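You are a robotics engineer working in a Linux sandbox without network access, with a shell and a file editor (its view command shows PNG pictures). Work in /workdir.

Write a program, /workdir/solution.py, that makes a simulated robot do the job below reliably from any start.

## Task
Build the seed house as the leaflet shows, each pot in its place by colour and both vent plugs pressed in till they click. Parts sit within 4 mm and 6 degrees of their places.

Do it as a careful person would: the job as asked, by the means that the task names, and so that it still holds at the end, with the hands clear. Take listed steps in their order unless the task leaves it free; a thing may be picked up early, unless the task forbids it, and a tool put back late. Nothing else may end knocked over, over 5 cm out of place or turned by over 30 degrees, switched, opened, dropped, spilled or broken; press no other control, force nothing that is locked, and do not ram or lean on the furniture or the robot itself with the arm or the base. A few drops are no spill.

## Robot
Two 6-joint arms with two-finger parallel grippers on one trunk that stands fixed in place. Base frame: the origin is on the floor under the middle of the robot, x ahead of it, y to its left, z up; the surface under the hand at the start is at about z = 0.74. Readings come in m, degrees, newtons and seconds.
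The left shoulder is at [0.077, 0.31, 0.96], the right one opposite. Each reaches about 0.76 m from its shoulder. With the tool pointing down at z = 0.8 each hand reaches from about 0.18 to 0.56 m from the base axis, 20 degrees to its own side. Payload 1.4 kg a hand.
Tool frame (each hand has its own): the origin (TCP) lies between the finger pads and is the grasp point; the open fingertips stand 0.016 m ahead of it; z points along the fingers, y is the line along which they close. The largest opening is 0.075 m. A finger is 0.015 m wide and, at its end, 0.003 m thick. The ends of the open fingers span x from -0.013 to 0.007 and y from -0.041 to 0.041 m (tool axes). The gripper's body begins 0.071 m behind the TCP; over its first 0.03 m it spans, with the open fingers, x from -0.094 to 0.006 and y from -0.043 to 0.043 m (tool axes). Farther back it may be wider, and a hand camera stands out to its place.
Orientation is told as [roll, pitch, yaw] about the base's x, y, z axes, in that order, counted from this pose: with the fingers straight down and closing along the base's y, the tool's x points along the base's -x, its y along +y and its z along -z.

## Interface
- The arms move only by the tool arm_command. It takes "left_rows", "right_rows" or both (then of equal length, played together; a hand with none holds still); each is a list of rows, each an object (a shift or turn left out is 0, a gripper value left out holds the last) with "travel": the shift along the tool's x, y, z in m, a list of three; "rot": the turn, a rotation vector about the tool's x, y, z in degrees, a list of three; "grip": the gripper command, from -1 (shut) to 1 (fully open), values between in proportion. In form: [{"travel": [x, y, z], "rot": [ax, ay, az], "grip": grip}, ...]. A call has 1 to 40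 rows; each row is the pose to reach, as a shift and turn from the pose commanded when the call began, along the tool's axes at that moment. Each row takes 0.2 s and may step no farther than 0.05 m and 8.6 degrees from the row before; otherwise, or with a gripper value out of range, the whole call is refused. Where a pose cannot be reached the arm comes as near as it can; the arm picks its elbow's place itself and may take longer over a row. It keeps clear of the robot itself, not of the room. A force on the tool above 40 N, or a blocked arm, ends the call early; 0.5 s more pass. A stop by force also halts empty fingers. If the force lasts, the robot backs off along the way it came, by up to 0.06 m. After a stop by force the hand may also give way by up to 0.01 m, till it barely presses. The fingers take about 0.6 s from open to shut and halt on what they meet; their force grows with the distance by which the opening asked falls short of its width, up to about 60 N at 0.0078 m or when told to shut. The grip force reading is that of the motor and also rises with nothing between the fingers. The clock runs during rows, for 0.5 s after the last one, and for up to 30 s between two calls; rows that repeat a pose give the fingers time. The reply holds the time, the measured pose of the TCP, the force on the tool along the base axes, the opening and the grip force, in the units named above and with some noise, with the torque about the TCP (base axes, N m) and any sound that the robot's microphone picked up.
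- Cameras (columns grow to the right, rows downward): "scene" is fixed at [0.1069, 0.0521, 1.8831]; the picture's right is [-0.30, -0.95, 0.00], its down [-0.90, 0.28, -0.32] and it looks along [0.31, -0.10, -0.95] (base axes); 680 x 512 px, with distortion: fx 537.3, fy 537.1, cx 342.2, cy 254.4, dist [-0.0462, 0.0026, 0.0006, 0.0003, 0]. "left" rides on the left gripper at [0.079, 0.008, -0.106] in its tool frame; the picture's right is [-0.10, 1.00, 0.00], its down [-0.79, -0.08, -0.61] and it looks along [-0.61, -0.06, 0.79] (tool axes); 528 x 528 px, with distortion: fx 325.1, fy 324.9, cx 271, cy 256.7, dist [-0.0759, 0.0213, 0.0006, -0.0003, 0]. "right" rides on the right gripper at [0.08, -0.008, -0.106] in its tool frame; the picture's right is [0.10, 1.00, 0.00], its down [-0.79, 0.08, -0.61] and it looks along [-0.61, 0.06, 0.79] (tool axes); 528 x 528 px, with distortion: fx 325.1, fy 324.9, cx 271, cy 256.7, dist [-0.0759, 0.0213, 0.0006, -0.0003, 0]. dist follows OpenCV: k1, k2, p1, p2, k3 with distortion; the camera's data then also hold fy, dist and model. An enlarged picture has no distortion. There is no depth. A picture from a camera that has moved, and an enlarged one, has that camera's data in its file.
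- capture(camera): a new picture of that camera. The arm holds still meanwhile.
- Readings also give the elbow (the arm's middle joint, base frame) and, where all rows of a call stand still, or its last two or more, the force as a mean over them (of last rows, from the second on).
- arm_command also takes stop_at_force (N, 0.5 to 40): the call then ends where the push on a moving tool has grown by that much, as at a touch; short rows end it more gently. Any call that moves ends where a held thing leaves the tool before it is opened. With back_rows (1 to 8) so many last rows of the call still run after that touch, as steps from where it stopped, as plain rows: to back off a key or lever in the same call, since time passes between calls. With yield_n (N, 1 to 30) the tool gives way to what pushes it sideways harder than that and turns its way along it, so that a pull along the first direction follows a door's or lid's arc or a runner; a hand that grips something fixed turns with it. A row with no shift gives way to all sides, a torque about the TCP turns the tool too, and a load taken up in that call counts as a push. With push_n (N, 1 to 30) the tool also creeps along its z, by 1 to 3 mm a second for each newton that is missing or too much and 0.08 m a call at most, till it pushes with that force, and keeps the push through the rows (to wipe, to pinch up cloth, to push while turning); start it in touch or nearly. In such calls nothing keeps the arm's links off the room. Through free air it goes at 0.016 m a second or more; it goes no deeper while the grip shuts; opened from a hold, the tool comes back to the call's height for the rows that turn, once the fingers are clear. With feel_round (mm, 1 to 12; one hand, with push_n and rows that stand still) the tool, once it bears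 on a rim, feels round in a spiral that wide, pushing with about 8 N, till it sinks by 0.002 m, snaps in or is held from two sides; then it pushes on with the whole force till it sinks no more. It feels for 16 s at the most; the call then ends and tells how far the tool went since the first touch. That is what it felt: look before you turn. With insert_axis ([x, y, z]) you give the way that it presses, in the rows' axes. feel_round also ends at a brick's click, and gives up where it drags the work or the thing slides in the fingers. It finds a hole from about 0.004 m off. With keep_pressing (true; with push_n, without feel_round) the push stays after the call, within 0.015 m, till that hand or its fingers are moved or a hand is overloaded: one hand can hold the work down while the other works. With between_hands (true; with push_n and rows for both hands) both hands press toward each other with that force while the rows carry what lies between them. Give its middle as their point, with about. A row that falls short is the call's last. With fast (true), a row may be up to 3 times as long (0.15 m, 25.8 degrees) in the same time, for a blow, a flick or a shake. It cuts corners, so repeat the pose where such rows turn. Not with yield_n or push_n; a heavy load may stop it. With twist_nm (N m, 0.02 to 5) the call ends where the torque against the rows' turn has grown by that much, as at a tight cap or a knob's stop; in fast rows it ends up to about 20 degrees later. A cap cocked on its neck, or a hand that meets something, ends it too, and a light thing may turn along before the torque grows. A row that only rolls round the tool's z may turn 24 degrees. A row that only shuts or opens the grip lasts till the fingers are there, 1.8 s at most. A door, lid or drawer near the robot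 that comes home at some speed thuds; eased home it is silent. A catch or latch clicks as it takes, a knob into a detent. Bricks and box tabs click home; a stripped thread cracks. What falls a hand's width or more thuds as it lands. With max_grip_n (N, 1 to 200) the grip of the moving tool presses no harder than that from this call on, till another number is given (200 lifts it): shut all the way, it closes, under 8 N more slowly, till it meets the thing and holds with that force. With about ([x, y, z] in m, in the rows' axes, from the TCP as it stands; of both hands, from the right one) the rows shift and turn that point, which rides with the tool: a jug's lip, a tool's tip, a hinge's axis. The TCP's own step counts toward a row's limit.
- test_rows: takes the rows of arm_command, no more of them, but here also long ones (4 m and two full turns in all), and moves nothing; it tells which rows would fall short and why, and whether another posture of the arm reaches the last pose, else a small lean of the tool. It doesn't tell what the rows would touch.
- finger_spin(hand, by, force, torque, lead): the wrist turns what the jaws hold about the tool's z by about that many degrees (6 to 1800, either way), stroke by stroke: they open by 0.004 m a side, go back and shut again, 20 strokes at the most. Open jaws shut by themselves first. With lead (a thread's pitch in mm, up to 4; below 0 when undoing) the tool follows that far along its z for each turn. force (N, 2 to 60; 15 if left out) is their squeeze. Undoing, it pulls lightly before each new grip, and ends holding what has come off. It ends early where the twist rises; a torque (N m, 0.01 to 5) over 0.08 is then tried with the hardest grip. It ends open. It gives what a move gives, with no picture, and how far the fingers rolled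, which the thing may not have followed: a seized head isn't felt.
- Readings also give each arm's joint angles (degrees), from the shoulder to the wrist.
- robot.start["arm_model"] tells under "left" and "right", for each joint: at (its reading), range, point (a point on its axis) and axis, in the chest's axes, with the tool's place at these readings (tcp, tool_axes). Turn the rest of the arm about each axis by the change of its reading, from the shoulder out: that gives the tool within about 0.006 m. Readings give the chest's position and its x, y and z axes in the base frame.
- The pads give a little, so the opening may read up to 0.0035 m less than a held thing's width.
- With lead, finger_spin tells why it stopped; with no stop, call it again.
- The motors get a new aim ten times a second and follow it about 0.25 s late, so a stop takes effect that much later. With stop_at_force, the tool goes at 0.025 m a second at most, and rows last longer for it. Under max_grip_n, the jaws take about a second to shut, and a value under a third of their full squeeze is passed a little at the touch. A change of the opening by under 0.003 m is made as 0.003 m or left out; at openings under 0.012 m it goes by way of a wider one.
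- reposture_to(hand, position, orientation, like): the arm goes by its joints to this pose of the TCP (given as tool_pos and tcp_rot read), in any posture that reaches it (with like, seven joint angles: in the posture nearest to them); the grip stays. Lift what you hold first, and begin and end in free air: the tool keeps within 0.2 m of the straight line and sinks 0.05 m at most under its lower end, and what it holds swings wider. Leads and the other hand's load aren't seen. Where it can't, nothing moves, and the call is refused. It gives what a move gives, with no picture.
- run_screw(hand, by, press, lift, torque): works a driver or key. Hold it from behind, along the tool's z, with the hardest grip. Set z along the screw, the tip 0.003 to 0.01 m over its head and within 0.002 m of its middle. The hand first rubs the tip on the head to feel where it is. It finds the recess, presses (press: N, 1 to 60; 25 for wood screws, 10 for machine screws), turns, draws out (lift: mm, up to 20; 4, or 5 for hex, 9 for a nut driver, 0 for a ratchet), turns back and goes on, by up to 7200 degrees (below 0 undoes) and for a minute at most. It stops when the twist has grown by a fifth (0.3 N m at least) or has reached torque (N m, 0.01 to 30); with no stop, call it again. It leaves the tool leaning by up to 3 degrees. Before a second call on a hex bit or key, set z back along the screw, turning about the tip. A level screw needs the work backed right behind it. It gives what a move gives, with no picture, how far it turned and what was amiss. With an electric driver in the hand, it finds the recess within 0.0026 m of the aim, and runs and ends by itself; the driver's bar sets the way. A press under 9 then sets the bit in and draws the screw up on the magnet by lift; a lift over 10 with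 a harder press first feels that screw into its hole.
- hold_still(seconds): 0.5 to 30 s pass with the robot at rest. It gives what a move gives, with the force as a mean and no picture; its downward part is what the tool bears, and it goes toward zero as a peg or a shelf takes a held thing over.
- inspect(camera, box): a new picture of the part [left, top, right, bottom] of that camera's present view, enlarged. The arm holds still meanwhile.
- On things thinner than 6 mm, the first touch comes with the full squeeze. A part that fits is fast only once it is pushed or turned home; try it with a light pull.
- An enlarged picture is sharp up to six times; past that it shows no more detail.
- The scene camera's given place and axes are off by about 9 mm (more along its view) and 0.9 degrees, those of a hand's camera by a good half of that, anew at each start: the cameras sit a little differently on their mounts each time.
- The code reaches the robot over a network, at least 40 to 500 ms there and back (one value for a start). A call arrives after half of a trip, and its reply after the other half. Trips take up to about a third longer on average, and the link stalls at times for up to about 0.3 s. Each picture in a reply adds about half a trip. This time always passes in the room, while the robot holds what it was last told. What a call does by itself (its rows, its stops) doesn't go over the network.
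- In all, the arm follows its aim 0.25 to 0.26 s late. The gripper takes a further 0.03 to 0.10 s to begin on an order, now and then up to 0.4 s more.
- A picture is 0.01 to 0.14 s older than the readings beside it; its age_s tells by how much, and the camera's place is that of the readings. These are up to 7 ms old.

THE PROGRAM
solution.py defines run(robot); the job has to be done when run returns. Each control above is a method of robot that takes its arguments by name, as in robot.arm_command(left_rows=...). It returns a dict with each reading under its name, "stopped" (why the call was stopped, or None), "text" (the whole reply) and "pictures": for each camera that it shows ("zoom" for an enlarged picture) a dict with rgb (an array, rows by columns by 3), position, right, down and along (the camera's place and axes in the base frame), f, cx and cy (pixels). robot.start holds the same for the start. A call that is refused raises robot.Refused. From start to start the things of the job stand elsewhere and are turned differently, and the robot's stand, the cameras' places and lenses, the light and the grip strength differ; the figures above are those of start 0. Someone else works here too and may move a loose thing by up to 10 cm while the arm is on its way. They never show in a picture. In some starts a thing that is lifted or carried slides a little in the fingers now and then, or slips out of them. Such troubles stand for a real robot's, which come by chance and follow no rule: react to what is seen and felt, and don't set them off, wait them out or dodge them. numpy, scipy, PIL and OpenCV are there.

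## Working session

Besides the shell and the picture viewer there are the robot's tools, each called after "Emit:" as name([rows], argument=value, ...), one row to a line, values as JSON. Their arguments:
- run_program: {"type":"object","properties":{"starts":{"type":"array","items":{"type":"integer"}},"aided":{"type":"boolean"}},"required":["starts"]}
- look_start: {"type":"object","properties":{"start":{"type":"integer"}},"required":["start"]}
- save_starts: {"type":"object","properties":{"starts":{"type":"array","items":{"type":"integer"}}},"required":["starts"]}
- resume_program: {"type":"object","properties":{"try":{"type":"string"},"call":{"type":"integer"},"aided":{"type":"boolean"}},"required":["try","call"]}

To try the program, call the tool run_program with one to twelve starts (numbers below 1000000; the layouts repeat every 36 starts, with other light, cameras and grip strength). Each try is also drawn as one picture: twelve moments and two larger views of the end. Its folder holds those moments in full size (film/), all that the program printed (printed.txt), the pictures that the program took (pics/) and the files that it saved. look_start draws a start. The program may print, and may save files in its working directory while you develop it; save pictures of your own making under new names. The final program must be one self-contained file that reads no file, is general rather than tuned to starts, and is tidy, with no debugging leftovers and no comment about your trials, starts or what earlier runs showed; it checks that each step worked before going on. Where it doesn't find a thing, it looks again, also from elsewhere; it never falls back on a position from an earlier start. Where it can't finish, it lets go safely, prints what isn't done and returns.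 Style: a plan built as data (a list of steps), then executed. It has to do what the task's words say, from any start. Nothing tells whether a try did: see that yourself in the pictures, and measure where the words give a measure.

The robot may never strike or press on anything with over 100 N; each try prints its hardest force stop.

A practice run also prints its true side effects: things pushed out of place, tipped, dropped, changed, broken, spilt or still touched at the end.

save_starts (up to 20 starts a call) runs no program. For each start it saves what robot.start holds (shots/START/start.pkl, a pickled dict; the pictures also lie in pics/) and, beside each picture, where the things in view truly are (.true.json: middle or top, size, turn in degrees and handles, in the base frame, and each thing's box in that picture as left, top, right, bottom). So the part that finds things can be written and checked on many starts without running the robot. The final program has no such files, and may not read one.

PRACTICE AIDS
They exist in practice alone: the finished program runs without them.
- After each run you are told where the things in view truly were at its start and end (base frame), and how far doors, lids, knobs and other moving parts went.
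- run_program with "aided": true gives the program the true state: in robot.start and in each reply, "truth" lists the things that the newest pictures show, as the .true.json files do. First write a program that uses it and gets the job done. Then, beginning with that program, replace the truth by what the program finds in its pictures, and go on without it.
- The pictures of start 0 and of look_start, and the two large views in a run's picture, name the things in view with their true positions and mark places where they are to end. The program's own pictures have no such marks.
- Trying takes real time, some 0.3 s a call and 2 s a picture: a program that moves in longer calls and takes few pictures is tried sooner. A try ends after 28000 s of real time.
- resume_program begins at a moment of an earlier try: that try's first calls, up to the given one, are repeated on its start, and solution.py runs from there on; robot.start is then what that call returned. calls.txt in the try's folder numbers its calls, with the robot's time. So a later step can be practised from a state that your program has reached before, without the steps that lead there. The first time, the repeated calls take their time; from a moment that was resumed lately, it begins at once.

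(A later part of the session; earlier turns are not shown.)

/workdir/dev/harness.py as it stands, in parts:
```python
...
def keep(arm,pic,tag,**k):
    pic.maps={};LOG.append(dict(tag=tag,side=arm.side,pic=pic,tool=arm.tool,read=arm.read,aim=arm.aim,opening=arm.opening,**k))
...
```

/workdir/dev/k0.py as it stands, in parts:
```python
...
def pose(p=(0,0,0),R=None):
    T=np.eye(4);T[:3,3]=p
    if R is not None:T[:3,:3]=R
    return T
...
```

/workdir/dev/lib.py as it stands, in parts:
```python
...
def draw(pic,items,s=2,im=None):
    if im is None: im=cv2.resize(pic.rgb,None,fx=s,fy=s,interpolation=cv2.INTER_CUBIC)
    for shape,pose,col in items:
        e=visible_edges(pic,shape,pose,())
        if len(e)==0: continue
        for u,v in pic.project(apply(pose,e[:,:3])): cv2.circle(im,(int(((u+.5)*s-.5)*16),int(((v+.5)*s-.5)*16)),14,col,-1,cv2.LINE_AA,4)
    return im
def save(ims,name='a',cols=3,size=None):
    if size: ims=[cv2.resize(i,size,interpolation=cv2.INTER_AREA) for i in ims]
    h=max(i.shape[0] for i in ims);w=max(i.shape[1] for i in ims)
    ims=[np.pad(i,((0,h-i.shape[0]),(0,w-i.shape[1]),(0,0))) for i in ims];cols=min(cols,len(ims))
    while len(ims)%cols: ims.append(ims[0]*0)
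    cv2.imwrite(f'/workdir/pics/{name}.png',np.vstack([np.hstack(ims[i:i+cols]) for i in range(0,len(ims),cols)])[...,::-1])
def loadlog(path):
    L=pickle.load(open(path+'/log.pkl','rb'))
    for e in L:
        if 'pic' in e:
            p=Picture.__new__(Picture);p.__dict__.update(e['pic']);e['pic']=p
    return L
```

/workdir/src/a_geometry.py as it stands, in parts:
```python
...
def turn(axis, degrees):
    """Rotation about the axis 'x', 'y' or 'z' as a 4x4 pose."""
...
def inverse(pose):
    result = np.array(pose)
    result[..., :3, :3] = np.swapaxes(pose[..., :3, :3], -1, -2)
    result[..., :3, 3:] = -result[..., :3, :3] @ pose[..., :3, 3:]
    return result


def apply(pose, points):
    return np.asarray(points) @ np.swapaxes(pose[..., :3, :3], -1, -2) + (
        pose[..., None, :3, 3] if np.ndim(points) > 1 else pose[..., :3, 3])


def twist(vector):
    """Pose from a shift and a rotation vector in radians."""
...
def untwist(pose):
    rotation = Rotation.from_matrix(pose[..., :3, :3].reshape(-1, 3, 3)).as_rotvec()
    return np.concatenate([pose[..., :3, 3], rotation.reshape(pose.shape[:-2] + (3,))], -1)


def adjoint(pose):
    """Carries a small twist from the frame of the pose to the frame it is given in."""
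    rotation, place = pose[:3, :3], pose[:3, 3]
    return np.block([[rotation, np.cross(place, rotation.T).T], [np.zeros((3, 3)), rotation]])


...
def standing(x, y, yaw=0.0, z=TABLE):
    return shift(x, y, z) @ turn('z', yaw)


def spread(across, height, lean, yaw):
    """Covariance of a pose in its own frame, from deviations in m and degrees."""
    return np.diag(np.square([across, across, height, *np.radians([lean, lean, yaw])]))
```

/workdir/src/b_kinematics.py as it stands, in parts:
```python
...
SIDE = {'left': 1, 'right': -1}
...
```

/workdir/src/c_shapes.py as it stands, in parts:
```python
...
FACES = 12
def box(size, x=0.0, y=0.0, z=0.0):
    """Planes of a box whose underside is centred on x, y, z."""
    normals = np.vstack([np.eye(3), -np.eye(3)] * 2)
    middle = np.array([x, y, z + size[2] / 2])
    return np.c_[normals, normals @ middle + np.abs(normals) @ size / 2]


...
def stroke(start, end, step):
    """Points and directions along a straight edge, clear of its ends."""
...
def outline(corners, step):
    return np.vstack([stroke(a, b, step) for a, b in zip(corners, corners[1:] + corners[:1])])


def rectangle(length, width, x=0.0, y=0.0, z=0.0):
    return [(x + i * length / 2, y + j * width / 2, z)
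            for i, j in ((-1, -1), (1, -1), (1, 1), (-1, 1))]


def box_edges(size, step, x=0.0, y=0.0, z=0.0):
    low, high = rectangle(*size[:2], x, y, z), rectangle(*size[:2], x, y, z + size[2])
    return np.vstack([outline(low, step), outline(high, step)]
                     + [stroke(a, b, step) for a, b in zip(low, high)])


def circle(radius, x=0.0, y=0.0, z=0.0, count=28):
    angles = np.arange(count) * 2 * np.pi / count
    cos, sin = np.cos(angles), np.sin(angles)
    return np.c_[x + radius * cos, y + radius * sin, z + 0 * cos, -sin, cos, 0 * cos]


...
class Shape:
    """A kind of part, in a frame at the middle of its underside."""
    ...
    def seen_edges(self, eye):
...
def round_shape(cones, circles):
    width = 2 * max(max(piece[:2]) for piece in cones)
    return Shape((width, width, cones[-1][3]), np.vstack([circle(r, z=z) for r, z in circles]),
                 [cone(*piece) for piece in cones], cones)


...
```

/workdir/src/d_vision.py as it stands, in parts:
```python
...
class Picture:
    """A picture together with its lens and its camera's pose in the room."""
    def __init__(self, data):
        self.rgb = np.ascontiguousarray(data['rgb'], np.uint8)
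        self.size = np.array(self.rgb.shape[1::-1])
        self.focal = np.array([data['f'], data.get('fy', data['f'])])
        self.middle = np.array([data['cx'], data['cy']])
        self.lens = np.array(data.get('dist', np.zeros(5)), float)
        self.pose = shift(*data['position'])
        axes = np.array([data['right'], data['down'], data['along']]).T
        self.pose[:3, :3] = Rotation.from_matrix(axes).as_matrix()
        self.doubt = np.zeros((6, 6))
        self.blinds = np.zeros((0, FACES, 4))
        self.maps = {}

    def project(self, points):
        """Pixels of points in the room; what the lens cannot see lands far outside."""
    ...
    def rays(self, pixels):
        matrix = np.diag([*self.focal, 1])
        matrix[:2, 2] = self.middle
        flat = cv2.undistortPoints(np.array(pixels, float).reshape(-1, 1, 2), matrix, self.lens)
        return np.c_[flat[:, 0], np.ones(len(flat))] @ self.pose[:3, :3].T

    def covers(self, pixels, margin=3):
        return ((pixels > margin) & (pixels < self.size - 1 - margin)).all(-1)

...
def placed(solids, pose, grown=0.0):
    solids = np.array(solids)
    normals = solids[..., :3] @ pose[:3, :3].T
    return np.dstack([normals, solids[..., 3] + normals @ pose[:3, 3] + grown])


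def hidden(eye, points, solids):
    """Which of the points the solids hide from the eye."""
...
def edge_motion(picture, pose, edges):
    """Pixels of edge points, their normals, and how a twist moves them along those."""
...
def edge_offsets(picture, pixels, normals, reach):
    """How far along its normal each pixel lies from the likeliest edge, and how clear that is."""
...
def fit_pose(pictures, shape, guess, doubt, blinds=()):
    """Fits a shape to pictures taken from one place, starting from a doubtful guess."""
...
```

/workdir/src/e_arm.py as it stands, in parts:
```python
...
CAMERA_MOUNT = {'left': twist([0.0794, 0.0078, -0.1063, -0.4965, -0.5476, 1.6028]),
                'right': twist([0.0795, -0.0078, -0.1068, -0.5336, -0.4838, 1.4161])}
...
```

View /workdir/pics/a.png

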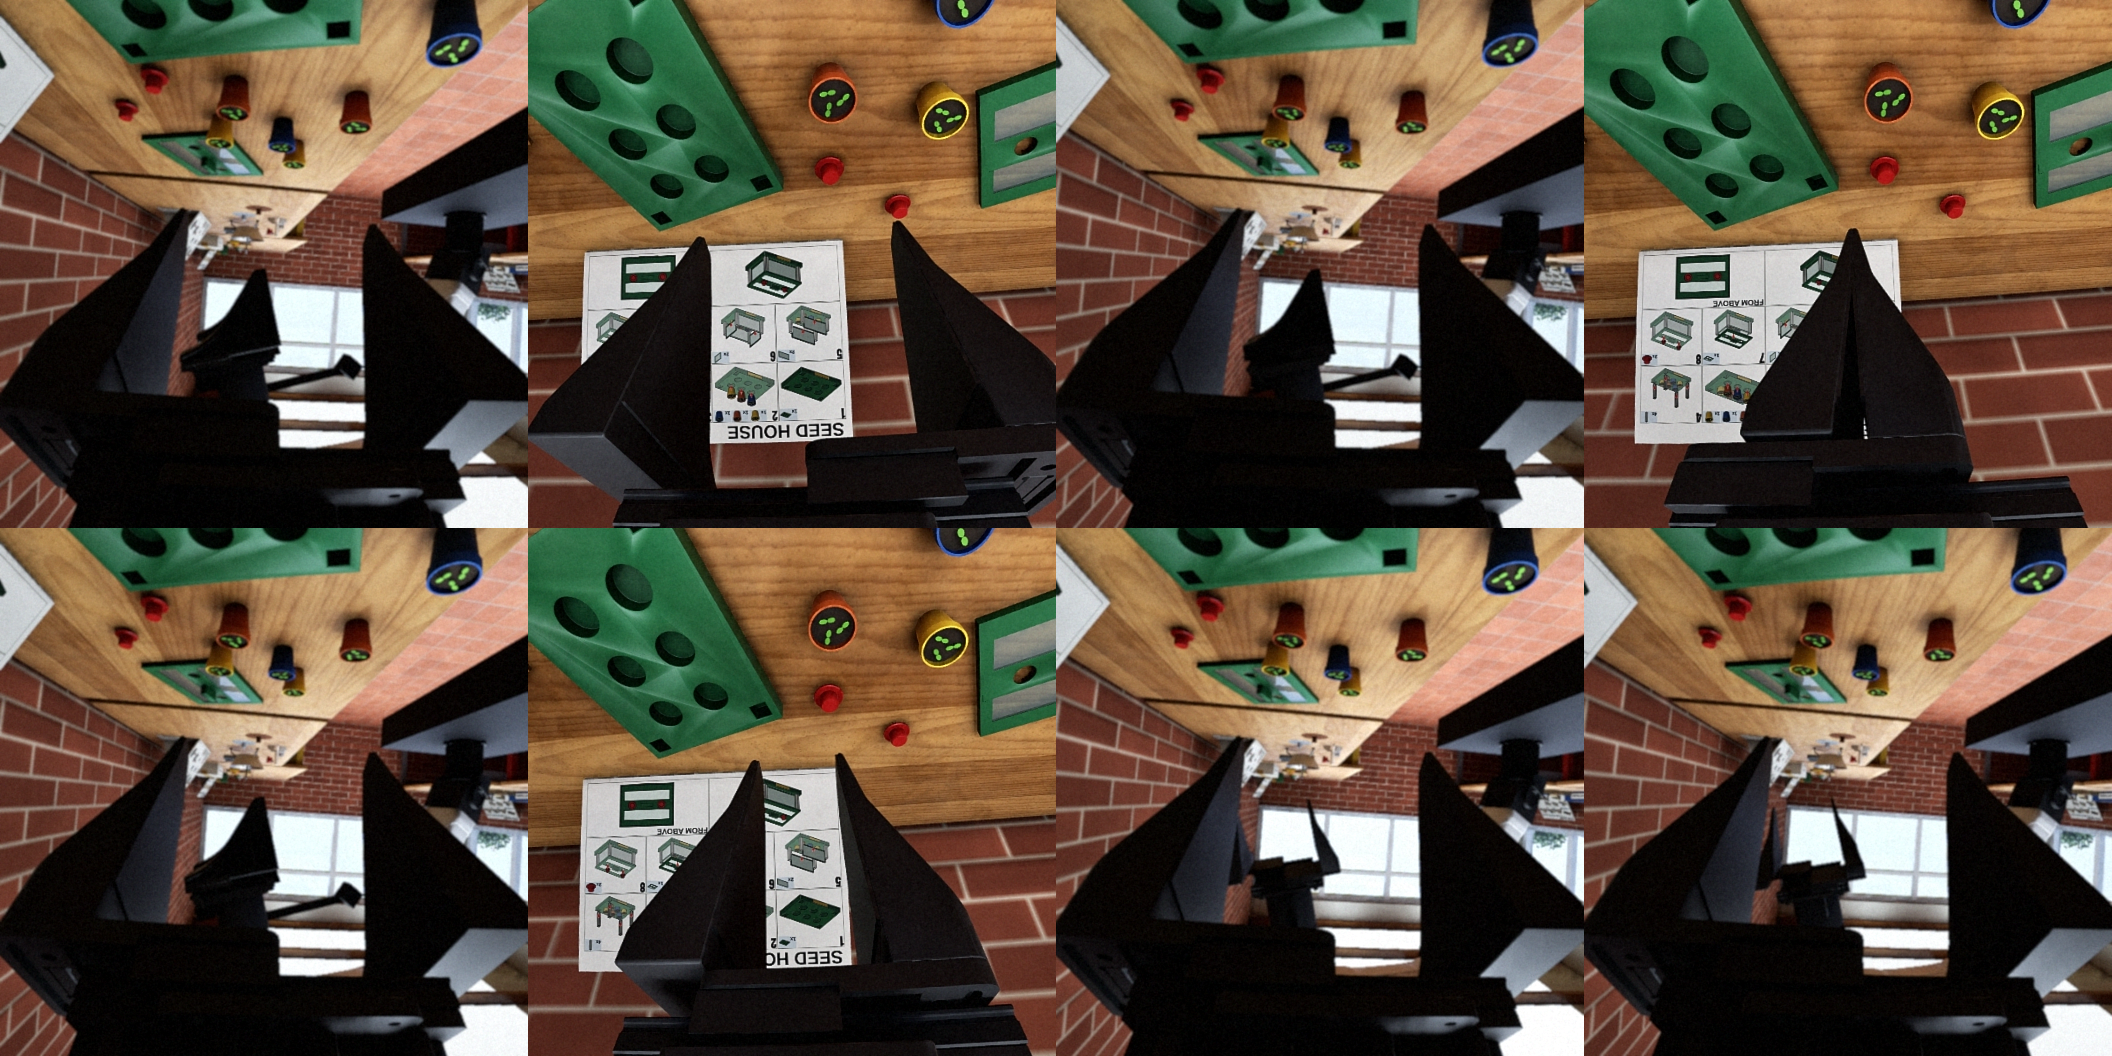

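View /workdir/pics/b.png

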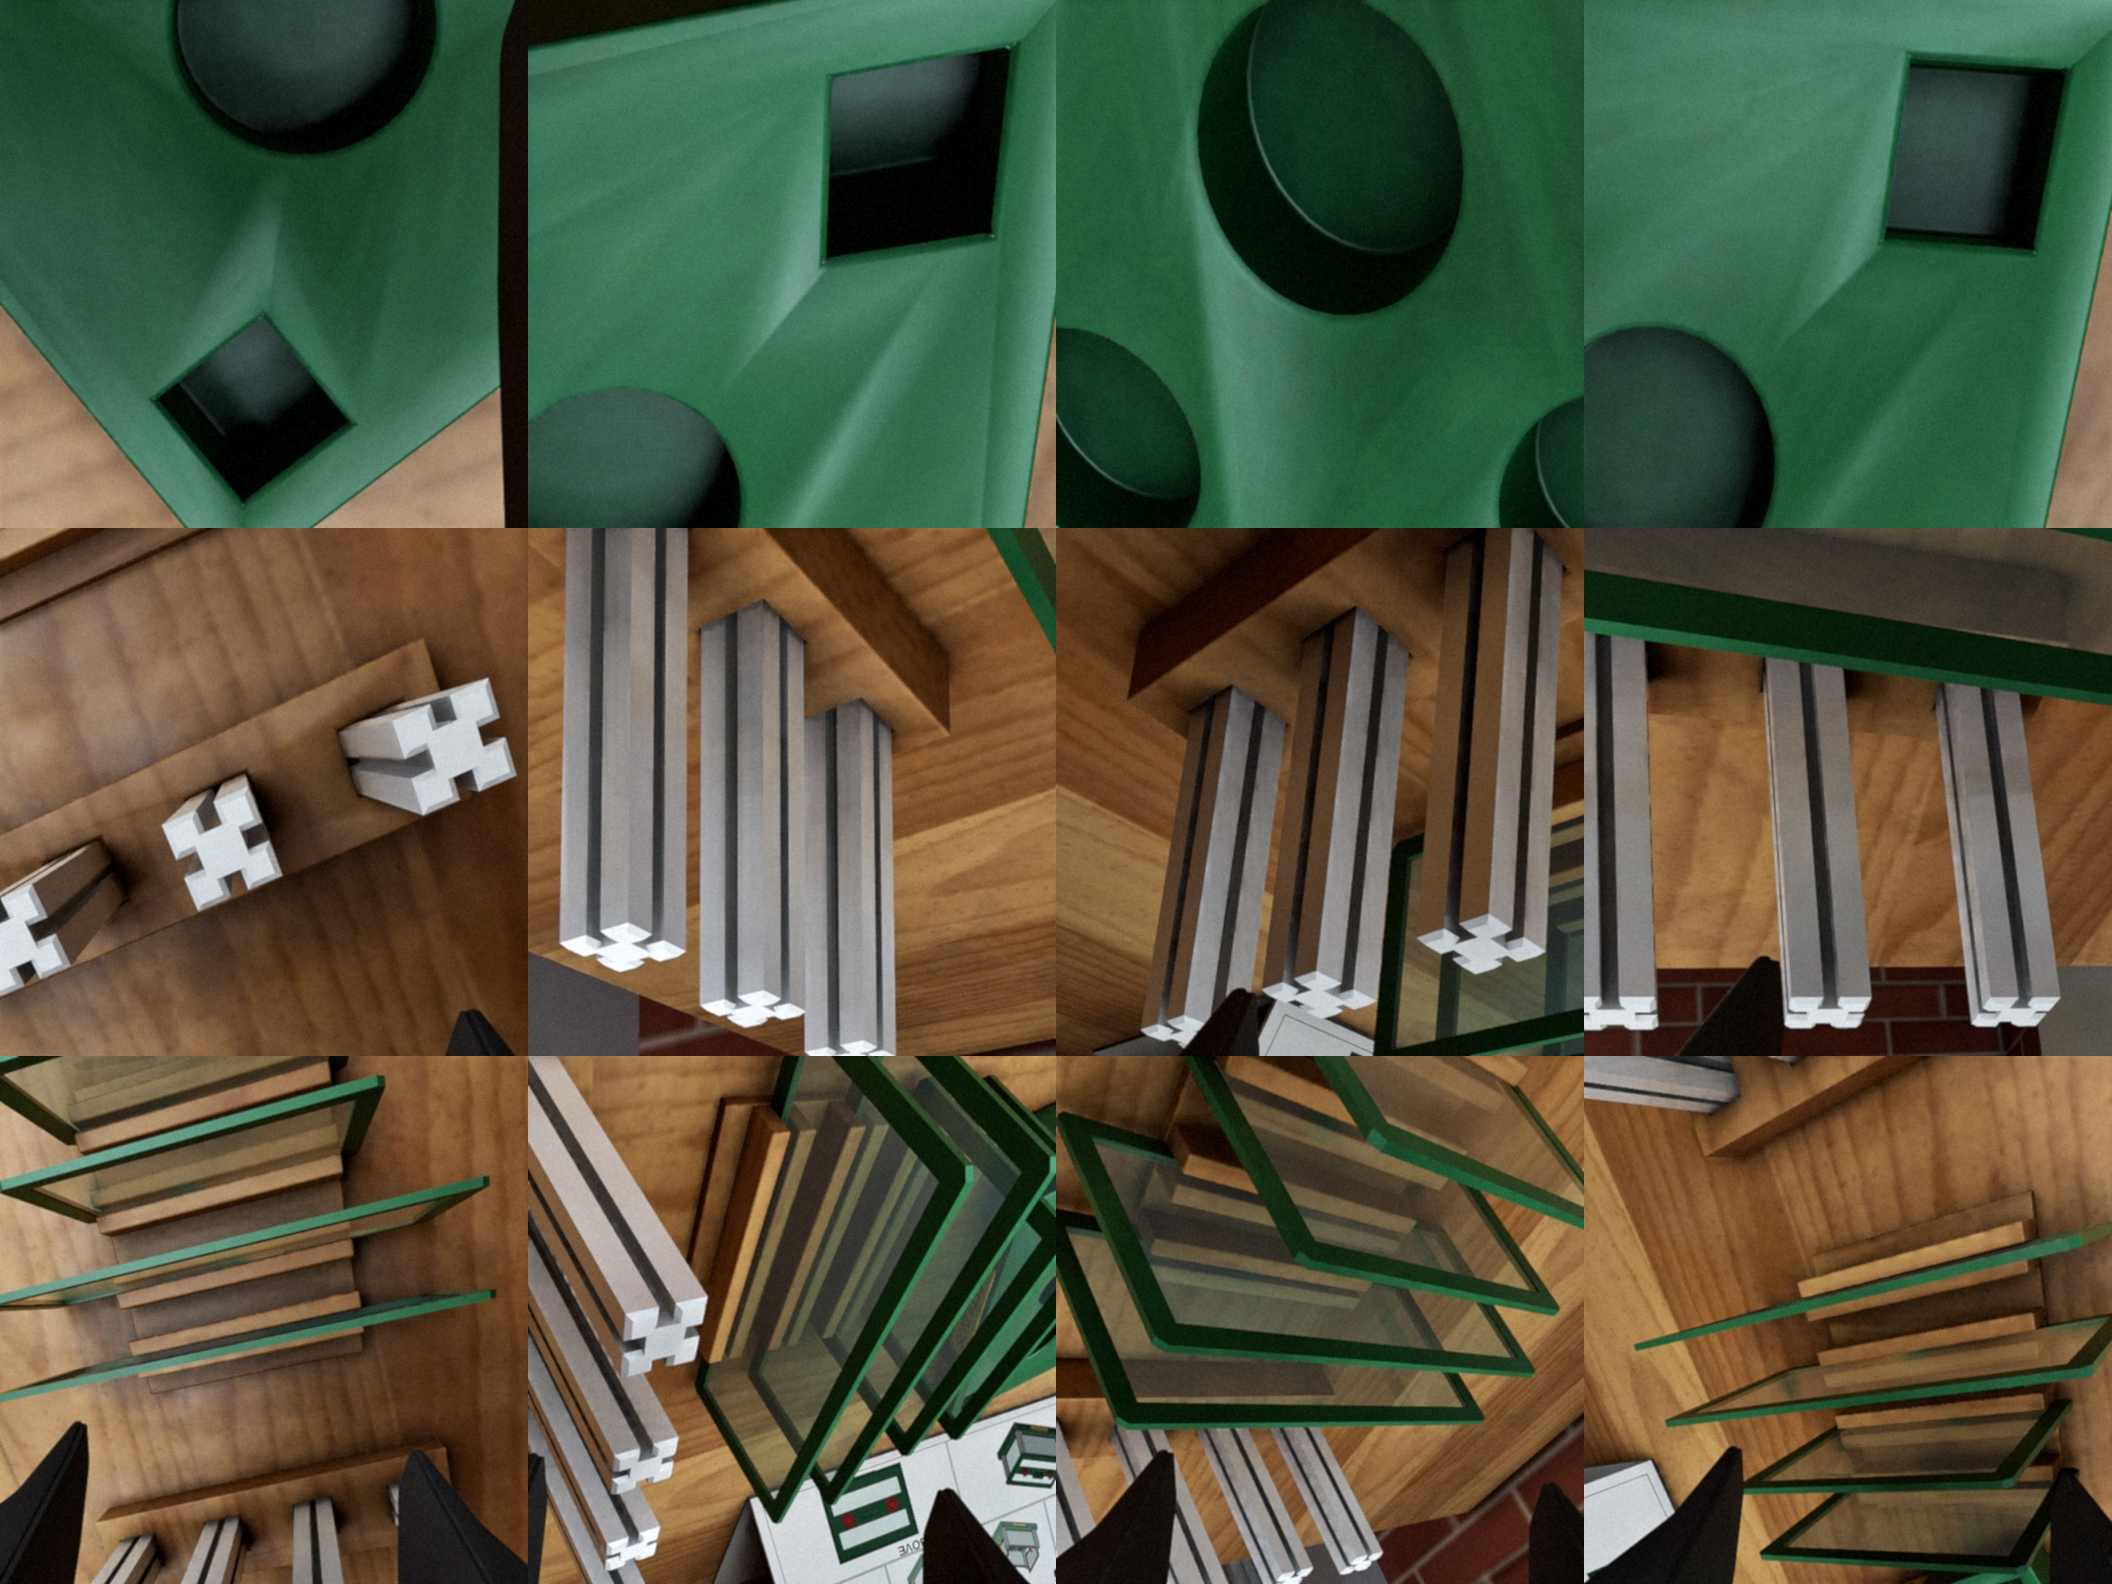

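View /workdir/pics/c.png

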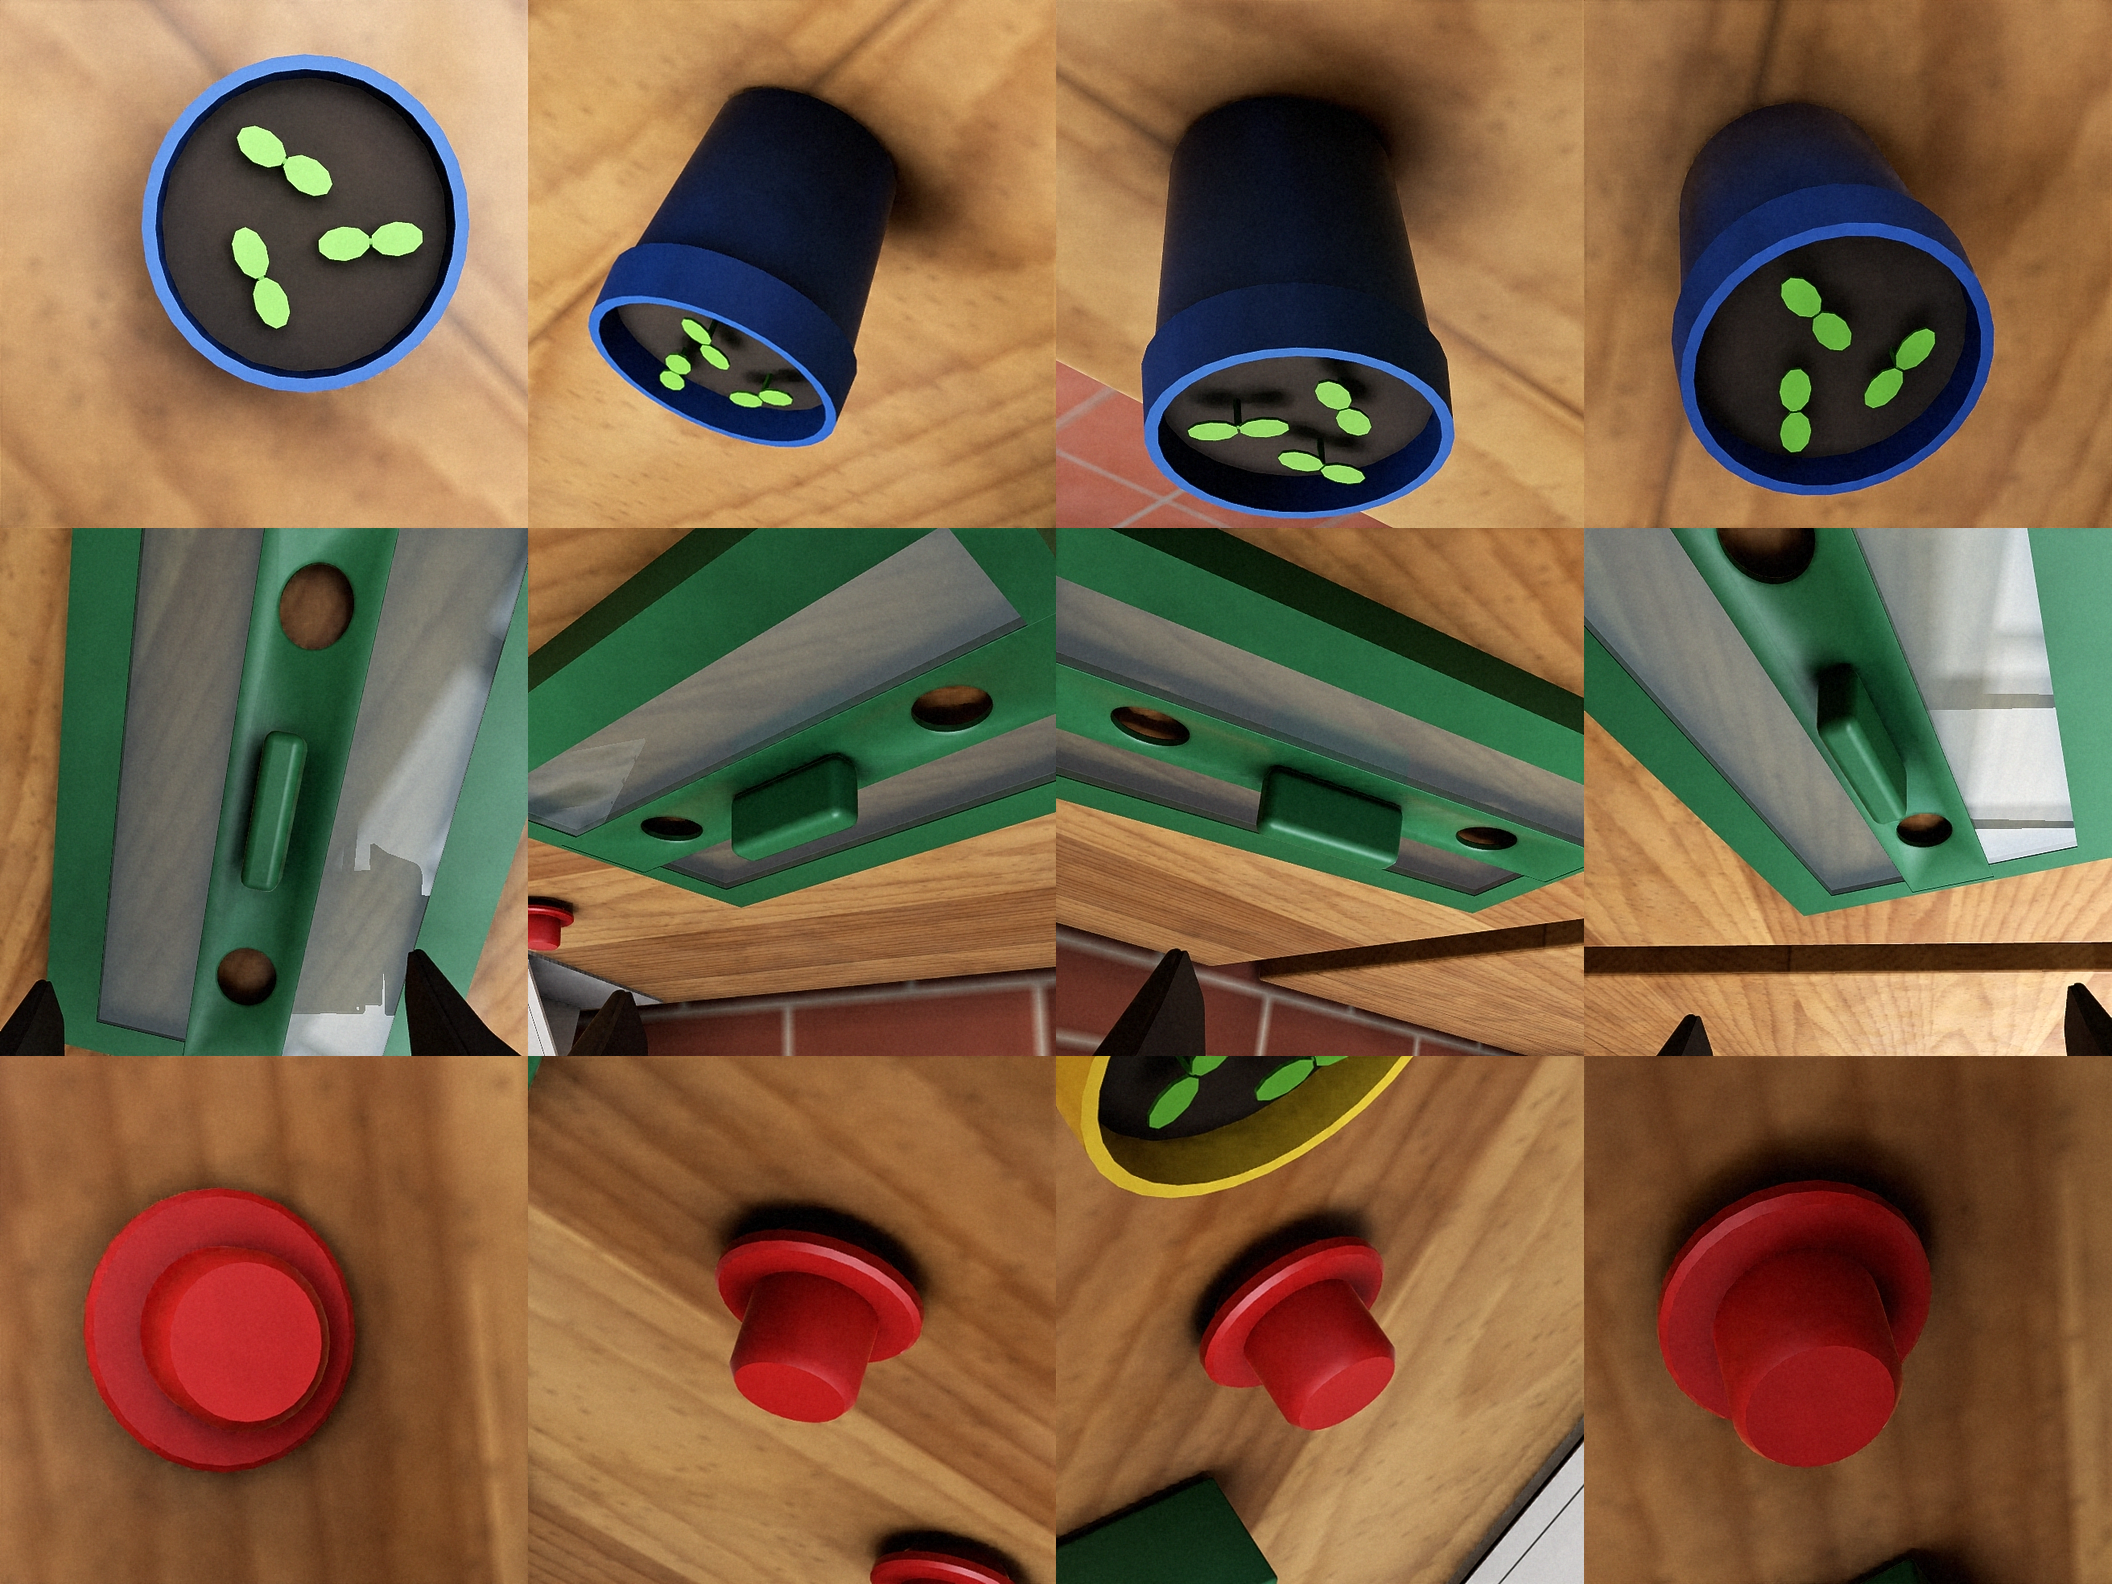

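```bash
cd /workdir; cat > dev/t13.py <<'E'
from lib import *
L=loadlog('runs/010_start0');e=L[73];p=e['pic'];p.pose=inverse(e['tool'])@p.pose;o=p.pose[:3,3];print(o*1000,e['opening'])
def bp(px,ax,v): r=p.rays(px);return (o+r*((v-o[ax])/r[:,ax])[:,None])*1000
g=p.rgb.max(2)
for nm,sg,x0 in (('L',-1,176),('R',1,368)):
    I=[];O=[]
    for v in [226,230,240,244,250,260,275,290,310,330,350,380,410]:
        c=int(x0+(v-230)*(.2 if sg>0 else -.1)+sg*2)
        if g[v,c]>60: continue
        a=c
        while g[v,a]<65: a-=sg
        b=c
        while 0<b<527 and g[v,b]<65: b+=sg
        I.append((a+sg*.5,v));O.append((b-sg*.5,v))
    print(nm);print(np.c_[I,bp(I,1,sg*.0375),O,bp(O,0,.006)].round(1))
E
python3 dev/t13.py
```

```text
[ 75.525   7.294 -93.846] 0.0749
L
[[176.5 240.    5.3 -37.5  11.9 166.5 240.    6.  -41.3  11.4]
 [178.5 244.    2.8 -37.5  12.6 163.5 244.    6.  -41.8   8.8]
 [179.5 250.    0.5 -37.5  11.6 159.5 250.    6.  -42.4   5. ]
 [182.5 260.   -4.4 -37.5  11.2 152.5 260.    6.  -43.4  -1. ]
 [182.5 275.   -8.4 -37.5   6.2 136.5 275.    6.  -46.9  -9. ]
 [182.5 290.  -12.3 -37.5   1.4 128.5 290.    6.  -47.2 -16.6]
 [182.5 310.  -17.2 -37.5  -5.  108.5 310.    6.  -50.8 -25.3]
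 [182.5 330.  -22.1 -37.5 -11.3  87.5 330.    6.  -54.4 -33. ]
 [182.5 350.  -26.7 -37.5 -17.4  68.5 350.    6.  -57.  -40.1]
 [181.5 380.  -32.5 -37.5 -27.   37.5 380.    6.  -61.2 -49.4]
 [181.5 410.  -38.8 -37.5 -35.6  10.5 410.    6.  -63.8 -57.5]]
R
[[364.5 226.    2.8  37.5  14.5 376.5 226.    6.   40.6   9.1]
 [363.5 230.    0.2  37.5  15.5 379.5 230.    6.   40.9   6.3]
 [362.5 240.   -4.8  37.5  15.6 387.5 240.    6.   42.1  -0.3]
 [362.5 244.   -6.5  37.5  15.1 390.5 244.    6.   42.4  -2.8]
 [363.5 250.   -7.9  37.5  12.8 395.5 250.    6.   43.1  -6.4]
 [364.5 260.  -10.9  37.5   9.9 403.5 260.    6.   44.  -11.9]
 [366.5 275.  -14.8  37.5   5.  420.5 275.    6.   46.8 -19.7]
 [367.5 290.  -19.8  37.5   1.3 439.5 290.    6.   49.9 -26.7]
 [370.5 310.  -24.2  37.5  -5.6 463.5 310.    6.   53.2 -34.9]
 [373.5 330.  -28.4  37.5 -12.3 487.5 330.    6.   56.2 -42.2]
 [376.5 350.  -32.4  37.5 -18.9 512.5 350.    6.   59.1 -48.6]
 [381.5 380.  -37.3  37.5 -28.7 526.5 380.    6.   57.8 -56.5]
 [385.5 410.  -43.2  37.5 -37.4 526.5 410.    6.   53.8 -63.1]]
```

```bash
cd /workdir; cat > dev/dims.py <<'E'
from lib import *
def refine(make,d,sd,items,iters=6,reach=2):
    # items: [picture, pose, doubt(6x6), guess]
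    d=np.array(d,float);d0=d.copy();sd=np.array(sd,float)*np.ones(len(d))
    for it in range(iters):
        S=make(d);H=np.diag(1/sd**2);g=-H@(d-d0);keep=[];res=[]
        Sd=[make(d+1e-5*e) for e in np.eye(len(d))]
        for itx in items:
            p,T,D,G=itx;eye=apply(inverse(T),p.pose[:3,3]);E=S.seen_edges(eye)
            ok=p.covers(p.project(apply(T,E[:,:3])))&~hidden(p.pose[:3,3],apply(T,E[:,:3]),[*placed(S.solids,T,-1e-4),*p.blinds])
            if ok.sum()<10: keep.append(None);continue
            px,nn,J=edge_motion(p,T,E[ok]);z=p.focal[0]/325;o,c=edge_offsets(p,px,nn,round(2*reach*z**.6*(1.5 if it<2 else 1))/2)
            K=[]
            for s in Sd:
                E2=s.seen_edges(eye);K.append((J[:,:3]*(E2[ok,:3]-E[ok,:3])).sum(1)*1e5 if len(E2)==len(E) else 0*o)
            K=np.array(K).T;w=c/(1+(o/((1.2 if it<2 else .6)*z**.6))**2)**2/(.7*z**.6)**2;P=np.linalg.inv(D)
            A=np.linalg.inv(J.T*w@J+P);b=J.T@(w*o)-P@untwist(inverse(G)@T);C=J.T*w@K
            H+=K.T*w@K-C.T@A@C;g+=K.T@(w*o)-C.T@A@b;keep.append((A,b,C));res.append(np.median(abs(o)))
        s=np.linalg.solve(H,g);d+=s
        for itx,k in zip(items,keep):
            if k: itx[1]=itx[1]@twist(k[0]@(k[1]-k[2]@s))
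    print('res',np.round(np.percentile(res,[10,50,90]),2));print('d',d.round(2).tolist());print('sd',np.sqrt(np.diag(np.linalg.inv(H))).round(2))
    return d
E
cat > dev/t14.py <<'E'
from dims import *
def make(d):
    inner=[(6,d[0]),(d[1],d[2]),(d[3],9),(d[4],0),(d[5],-12),(d[6],-28)];outer=[(d[7],d[0]),(d[8],6),(d[9],-3),(d[10],-14),(d[11],-28)]
    E=[]
    for s in(-1,1):
        P=[(x,s*37.5,z) for x,z in inner[::-1]]+[(6,s*y,z) for y,z in outer];P=np.array(P)/1000
        E+=[stroke(a,b,.0016) for a,b in zip(P,P[1:])]
    return Shape((0,0,0),np.vstack(E),[])
d=[15,-4.5,15,-9,-16,-25,-35,40.3,41.5,43,47,51.5];items=[]
for s in range(36):
    st=pickle.load(open(f'shots/{s}/start.pkl','rb'))
    for h in SIDE:
        p=Picture(st['pictures'][h]);p.pose=CAMERA_MOUNT[h];A=adjoint(p.pose);D=A@spread(.005,.005,.35,.35)@A.T
        f=fit_pose([p],make(d),np.eye(4),D);p.maps={};items.append([p,f.pose,D,np.eye(4)]);print(round(f.agreement,2),end=' ')
d=refine(make,d,3,items,10)
X=np.array([untwist(inverse(i[0].pose)@inverse(i[1])@i[0].pose) for i in items])*np.r_[[1000]*3,[57.3]*3];print(X.mean(0),X.std(0),X[::2].mean(0),X[:2])
F=[fit_pose([i[0]],make(d),np.eye(4),i[2]) for i in items];print(np.round([f.agreement for f in F],2))
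k=np.argsort([f.agreement for f in F])[[0,1,2,3,30,60]]
save([draw(items[i][0],[(make(d),F[i].pose,(255,0,255))],1)[180:380] for i in k],cols=2)
E
python3 - <<'E'
s=open('/workdir/src/d_vision.py').read()
s=s.replace('''    solids = np.array(solids)
    normals = solids[..., :3] @ pose[:3, :3].T
    return np.dstack([normals, solids[..., 3] + normals @ pose[:3, 3] + grown])
''','''    normals = [solid[:, :3] @ pose[:3, :3].T for solid in solids]
    return [np.c_[turned, solid[:, 3] + turned @ pose[:3, 3] + grown]
            for solid, turned in zip(solids, normals)]
''').replace("np.zeros((0, FACES, 4))","[]")
open('/workdir/src/d_vision.py','w').write(s)
E
sed -i 's/F=\[fit_pose(\[i\[0\]\],make(d),np.eye(4),i\[2\]) for i in items\]/F=[(fit_pose([i[0]],make(d),np.eye(4),i[2]),i[0].maps.clear())[0] for i in items]/' dev/t14.py; python3 dev/t14.py
```

```text
0.67 0.55 0.71 0.58 0.67 0.65 0.68 0.63 0.7 0.64 0.67 0.65 0.73 0.73 0.65 0.62 0.7 0.63 0.64 0.73 0.69 0.72 0.63 0.69 0.64 0.6 0.68 0.72 0.7 0.7 0.6 0.67 0.66 0.65 0.69 0.59 0.69 0.65 0.72 0.65 0.73 0.67 0.68 0.65 0.63 0.6 0.69 0.7 0.69 0.62 0.72 0.6 0.67 0.65 0.67 0.74 0.68 0.69 0.6 0.77 0.73 0.74 0.69 0.6 0.64 0.73 0.69 0.7 0.66 0.62 0.69 0.68 res [0.12 0.14 0.18]
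d [13.56, -5.39, 14.41, -10.26, -18.35, -26.07, -36.48, 39.99, 41.33, 42.88, 44.83, 50.66]
sd [0.16 0.16 0.19 0.21 0.17 0.15 0.17 0.06 0.05 0.05 0.06 0.09]
[ 1.146  1.409  0.536  0.04   0.01  -0.017] [2.972 2.772 5.587 0.177 0.135 0.254] [ 1.954  1.32  -0.55   0.057 -0.054  0.03 ] [[ 0.881 -3.764 12.793 -0.112 -0.126 -0.025]
 [-3.359  1.806  8.641 -0.089  0.175  0.025]]
[0.98 0.88 0.94 0.94 0.93 0.96 0.93 0.86 0.97 0.9  0.96 0.9  0.99 0.96 0.94 0.91 0.93 0.93 0.89 0.98 0.93 0.92 0.89 0.98 0.9  0.84 0.93 0.97 0.97 0.98 0.94 0.98 0.94
 0.97 0.97 0.91 0.97 0.95 0.93 0.92 0.93 0.94 0.94 0.98 0.83 0.89 0.94 0.97 0.93 0.93 0.91 0.8  0.99 0.91 0.92 0.97 0.92 0.89 0.92 0.94 0.95 0.93 0.93 0.97 0.86 0.96
 0.98 0.94 0.98 0.98 0.95 0.96]
```

View /workdir/pics/a.png

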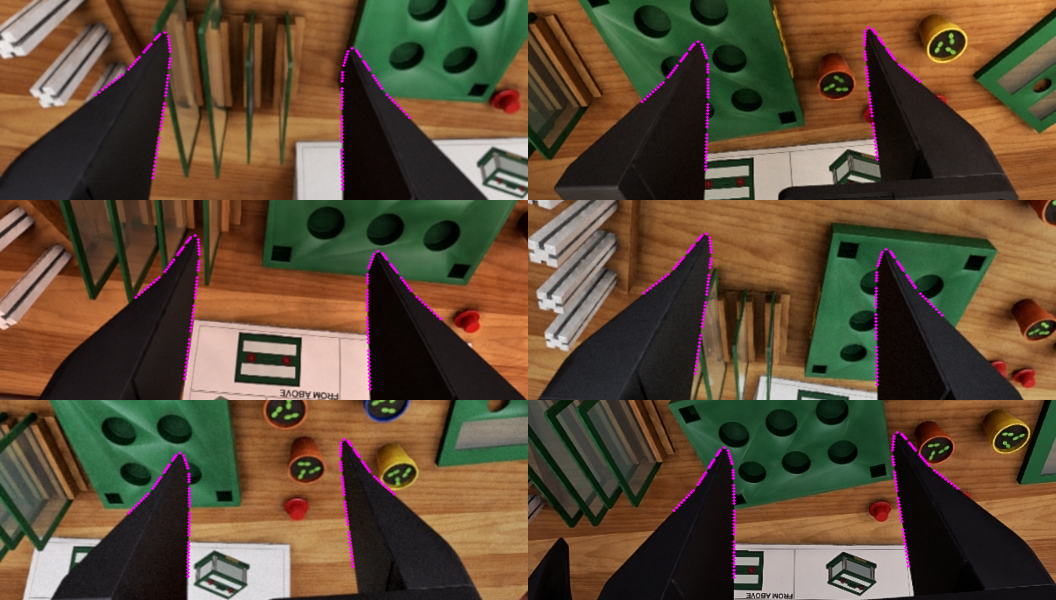

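```bash
cd /workdir; cat > dev/t15.py <<'E'
from dims import *
L=loadlog('runs/010_start0');B=[e for e in L if e['tag']=='cal'][-1]['B'];off=B@inverse(standing(.5,-.016,17))
def go(tags,make,d,sd,poses,own,name):
    items=[]
    for e in L:
        if e['tag'] in tags:
            p=e['pic'];p.blinds=[]
            for G in poses:
                G=off@G;A=adjoint(inverse(G)@p.pose);D=own+A@p.doubt@A.T
                f=fit_pose([p],make(np.array(d,float)),G,D);p.maps={}
                if f.points>30 and f.agreement>.3: items.append([p,f.pose,D,G])
    d=refine(make,d,sd,items,10)
    ims={}
    for p,T,_,_ in items:
        if p.focal[0]>400: ims[id(p)]=draw(p,[(make(d),T,(255,0,255))],1,ims.get(id(p)))
    return list(ims.values())[:4]
def pot(d):
    d=d/1000
    return round_shape([(d[0],d[1],0,d[2]),(d[1],d[3],d[2],d[4]),(.022,.022,d[4],d[5])],[(d[0],0),(.022,d[4]),(.022,d[5]),(d[6],d[5])])
def plug(d):
    d=d/1000
    return round_shape([(.018,.018,d[0],d[1]),(d[2],d[2],d[1],d[3]),(d[2],d[4],d[3],d[5])],[(.018,d[0]),(d[6],d[1]+.0007),(d[4],d[5])])
def roof(d):
    d=d/1000;h=d[0];E=[box_edges((.238,.178,h),.006)]
    for s in(-1,1): E+=[outline(rectangle(2*d[1],d[2]-d[3],0,s*(d[2]+d[3])/2,h),.006),circle(d[4],s*d[5],0,h)]
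    E.append(outline(rectangle(d[6],d[7],z=d[8]),.004))
    return Shape((0,0,0),np.vstack(E),[box((.238,.178,h)),box((d[6],d[7],d[8]-h),z=h)])
def post(d):
    d=d/1000;g,k,c=d[:3];a=.01;H=.125;E=[];S=[box((2*k,2*k,H))]
    for r in range(4):
        R=turn('z',90*r);e=[stroke((a,y,.03),(a,y,H-c),.005) for y in(-g,g,a)]
        top=[(a-c,-a+c),(a-c,-g-c),(k-d[3],-g-c),(k-d[3],g+c),(a-c,g+c),(a-c,a-c)]
        e+=[stroke((*u,H),(*v,H),.002) for u,v in zip(top,top[1:])];e=np.vstack(e)
        E.append(np.c_[apply(R,e[:,:3]),apply(R,e[:,3:])]);S+=placed([box((a-g,a-g,H-c),(a+g)/2,(a+g)/2)],R)
    return Shape((0,0,0),np.vstack(E),S)
def pane(l):
  def f(d):
    d=d/1000;t,w,c,w2=d[:4];E=[];l2=l/2+d[4]
    for y in(-t/2,t/2):
        E+=[outline([(-l2+c,y,.1),(-l2,y,.1-c),(-l2,y,c),(-l2+c,y,0),(l2-c,y,0),(l2,y,c),(l2,y,.1-c),(l2-c,y,.1)],.005),outline([(-l2+w,y,w2),(l2-w,y,w2),(l2-w,y,.1-w2),(-l2+w,y,.1-w2)],.005)]
    E=np.vstack(E);E=E[E[:,2]>.03]
    return Shape((0,0,0),E,[box((2*l2-2*c,t,w2),z=z) for z in(0,.1-w2)]+[box((w,t,.1-2*c),x=s*(l2-w/2),z=c) for s in(-1,1)])
  return f
ims=go(['seedling pot zoom'],pot,[15,17.5,3,20.5,37,46,20],[2,2,2,2,2,.3,2],[standing(.279,.008)],spread(.003,.0005,.1,.01),'')
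ims+=go(['plug zoom'],plug,[7,10,10,23.5,8.5,25,17],[2,2,2,2,2,.3,2],[standing(.582,.169)],spread(.003,.0005,.1,.01),'')
ims+=go(['seed house roof zoom','seed house roof'],roof,[14,100,68,20,12.5,65,50,12,36],[3,5,5,5,3,5,5,5,.3],[standing(.544,.467,-71)],spread(.003,.0005,.1,1),'')
ims+=go(['corner post zoom'],post,[2.2,4.5,1,.1],[1,1,1,1],[standing(x,y,-2,.746) for x,y in[(.447,-.399),(.499,-.402),(.395,-.397)]],spread(.003,.0005,.3,1),'')
save(ims,cols=4,size=(400,400))
go(['long pane zoom','long pane'],pane(.198),[3,8,2,8,0],[1,2,1,2,.3],[standing(.436,-.294,-5,.746)],spread(.003,.0005,.5,1),'')
E
python3 dev/t15.py
```

```text
res [0.21 0.24 0.27]
d [15.76, 16.6, 2.21, 20.57, 36.31, 46.41, 20.21]
sd [0.15 0.18 1.18 0.12 0.19 0.17 0.04]
res [0.54 0.78 0.91]
d [7.04, 9.46, 10.15, 24.08, 8.5, 25.03, 17.06]
sd [0.32 0.31 0.09 0.62 0.07 0.27 0.06]
res [0.33 0.49 0.69]
d [12.56, 100.82, 67.28, 20.66, 12.91, 65.6, 49.89, 11.98, 35.33]
sd [0.1  0.12 0.08 0.05 0.04 0.08 0.36 0.12 0.12]
res [0.11 0.14 0.24]
d [2.08, 4.82, 1.27, -0.22]
sd [0.02 0.71 0.04 0.71]
res [0.11 0.2  0.28]
d [3.06, 9.12, 3.07, 9.18, 0.23]
sd [0.04 0.09 0.25 0.08 0.25]
```

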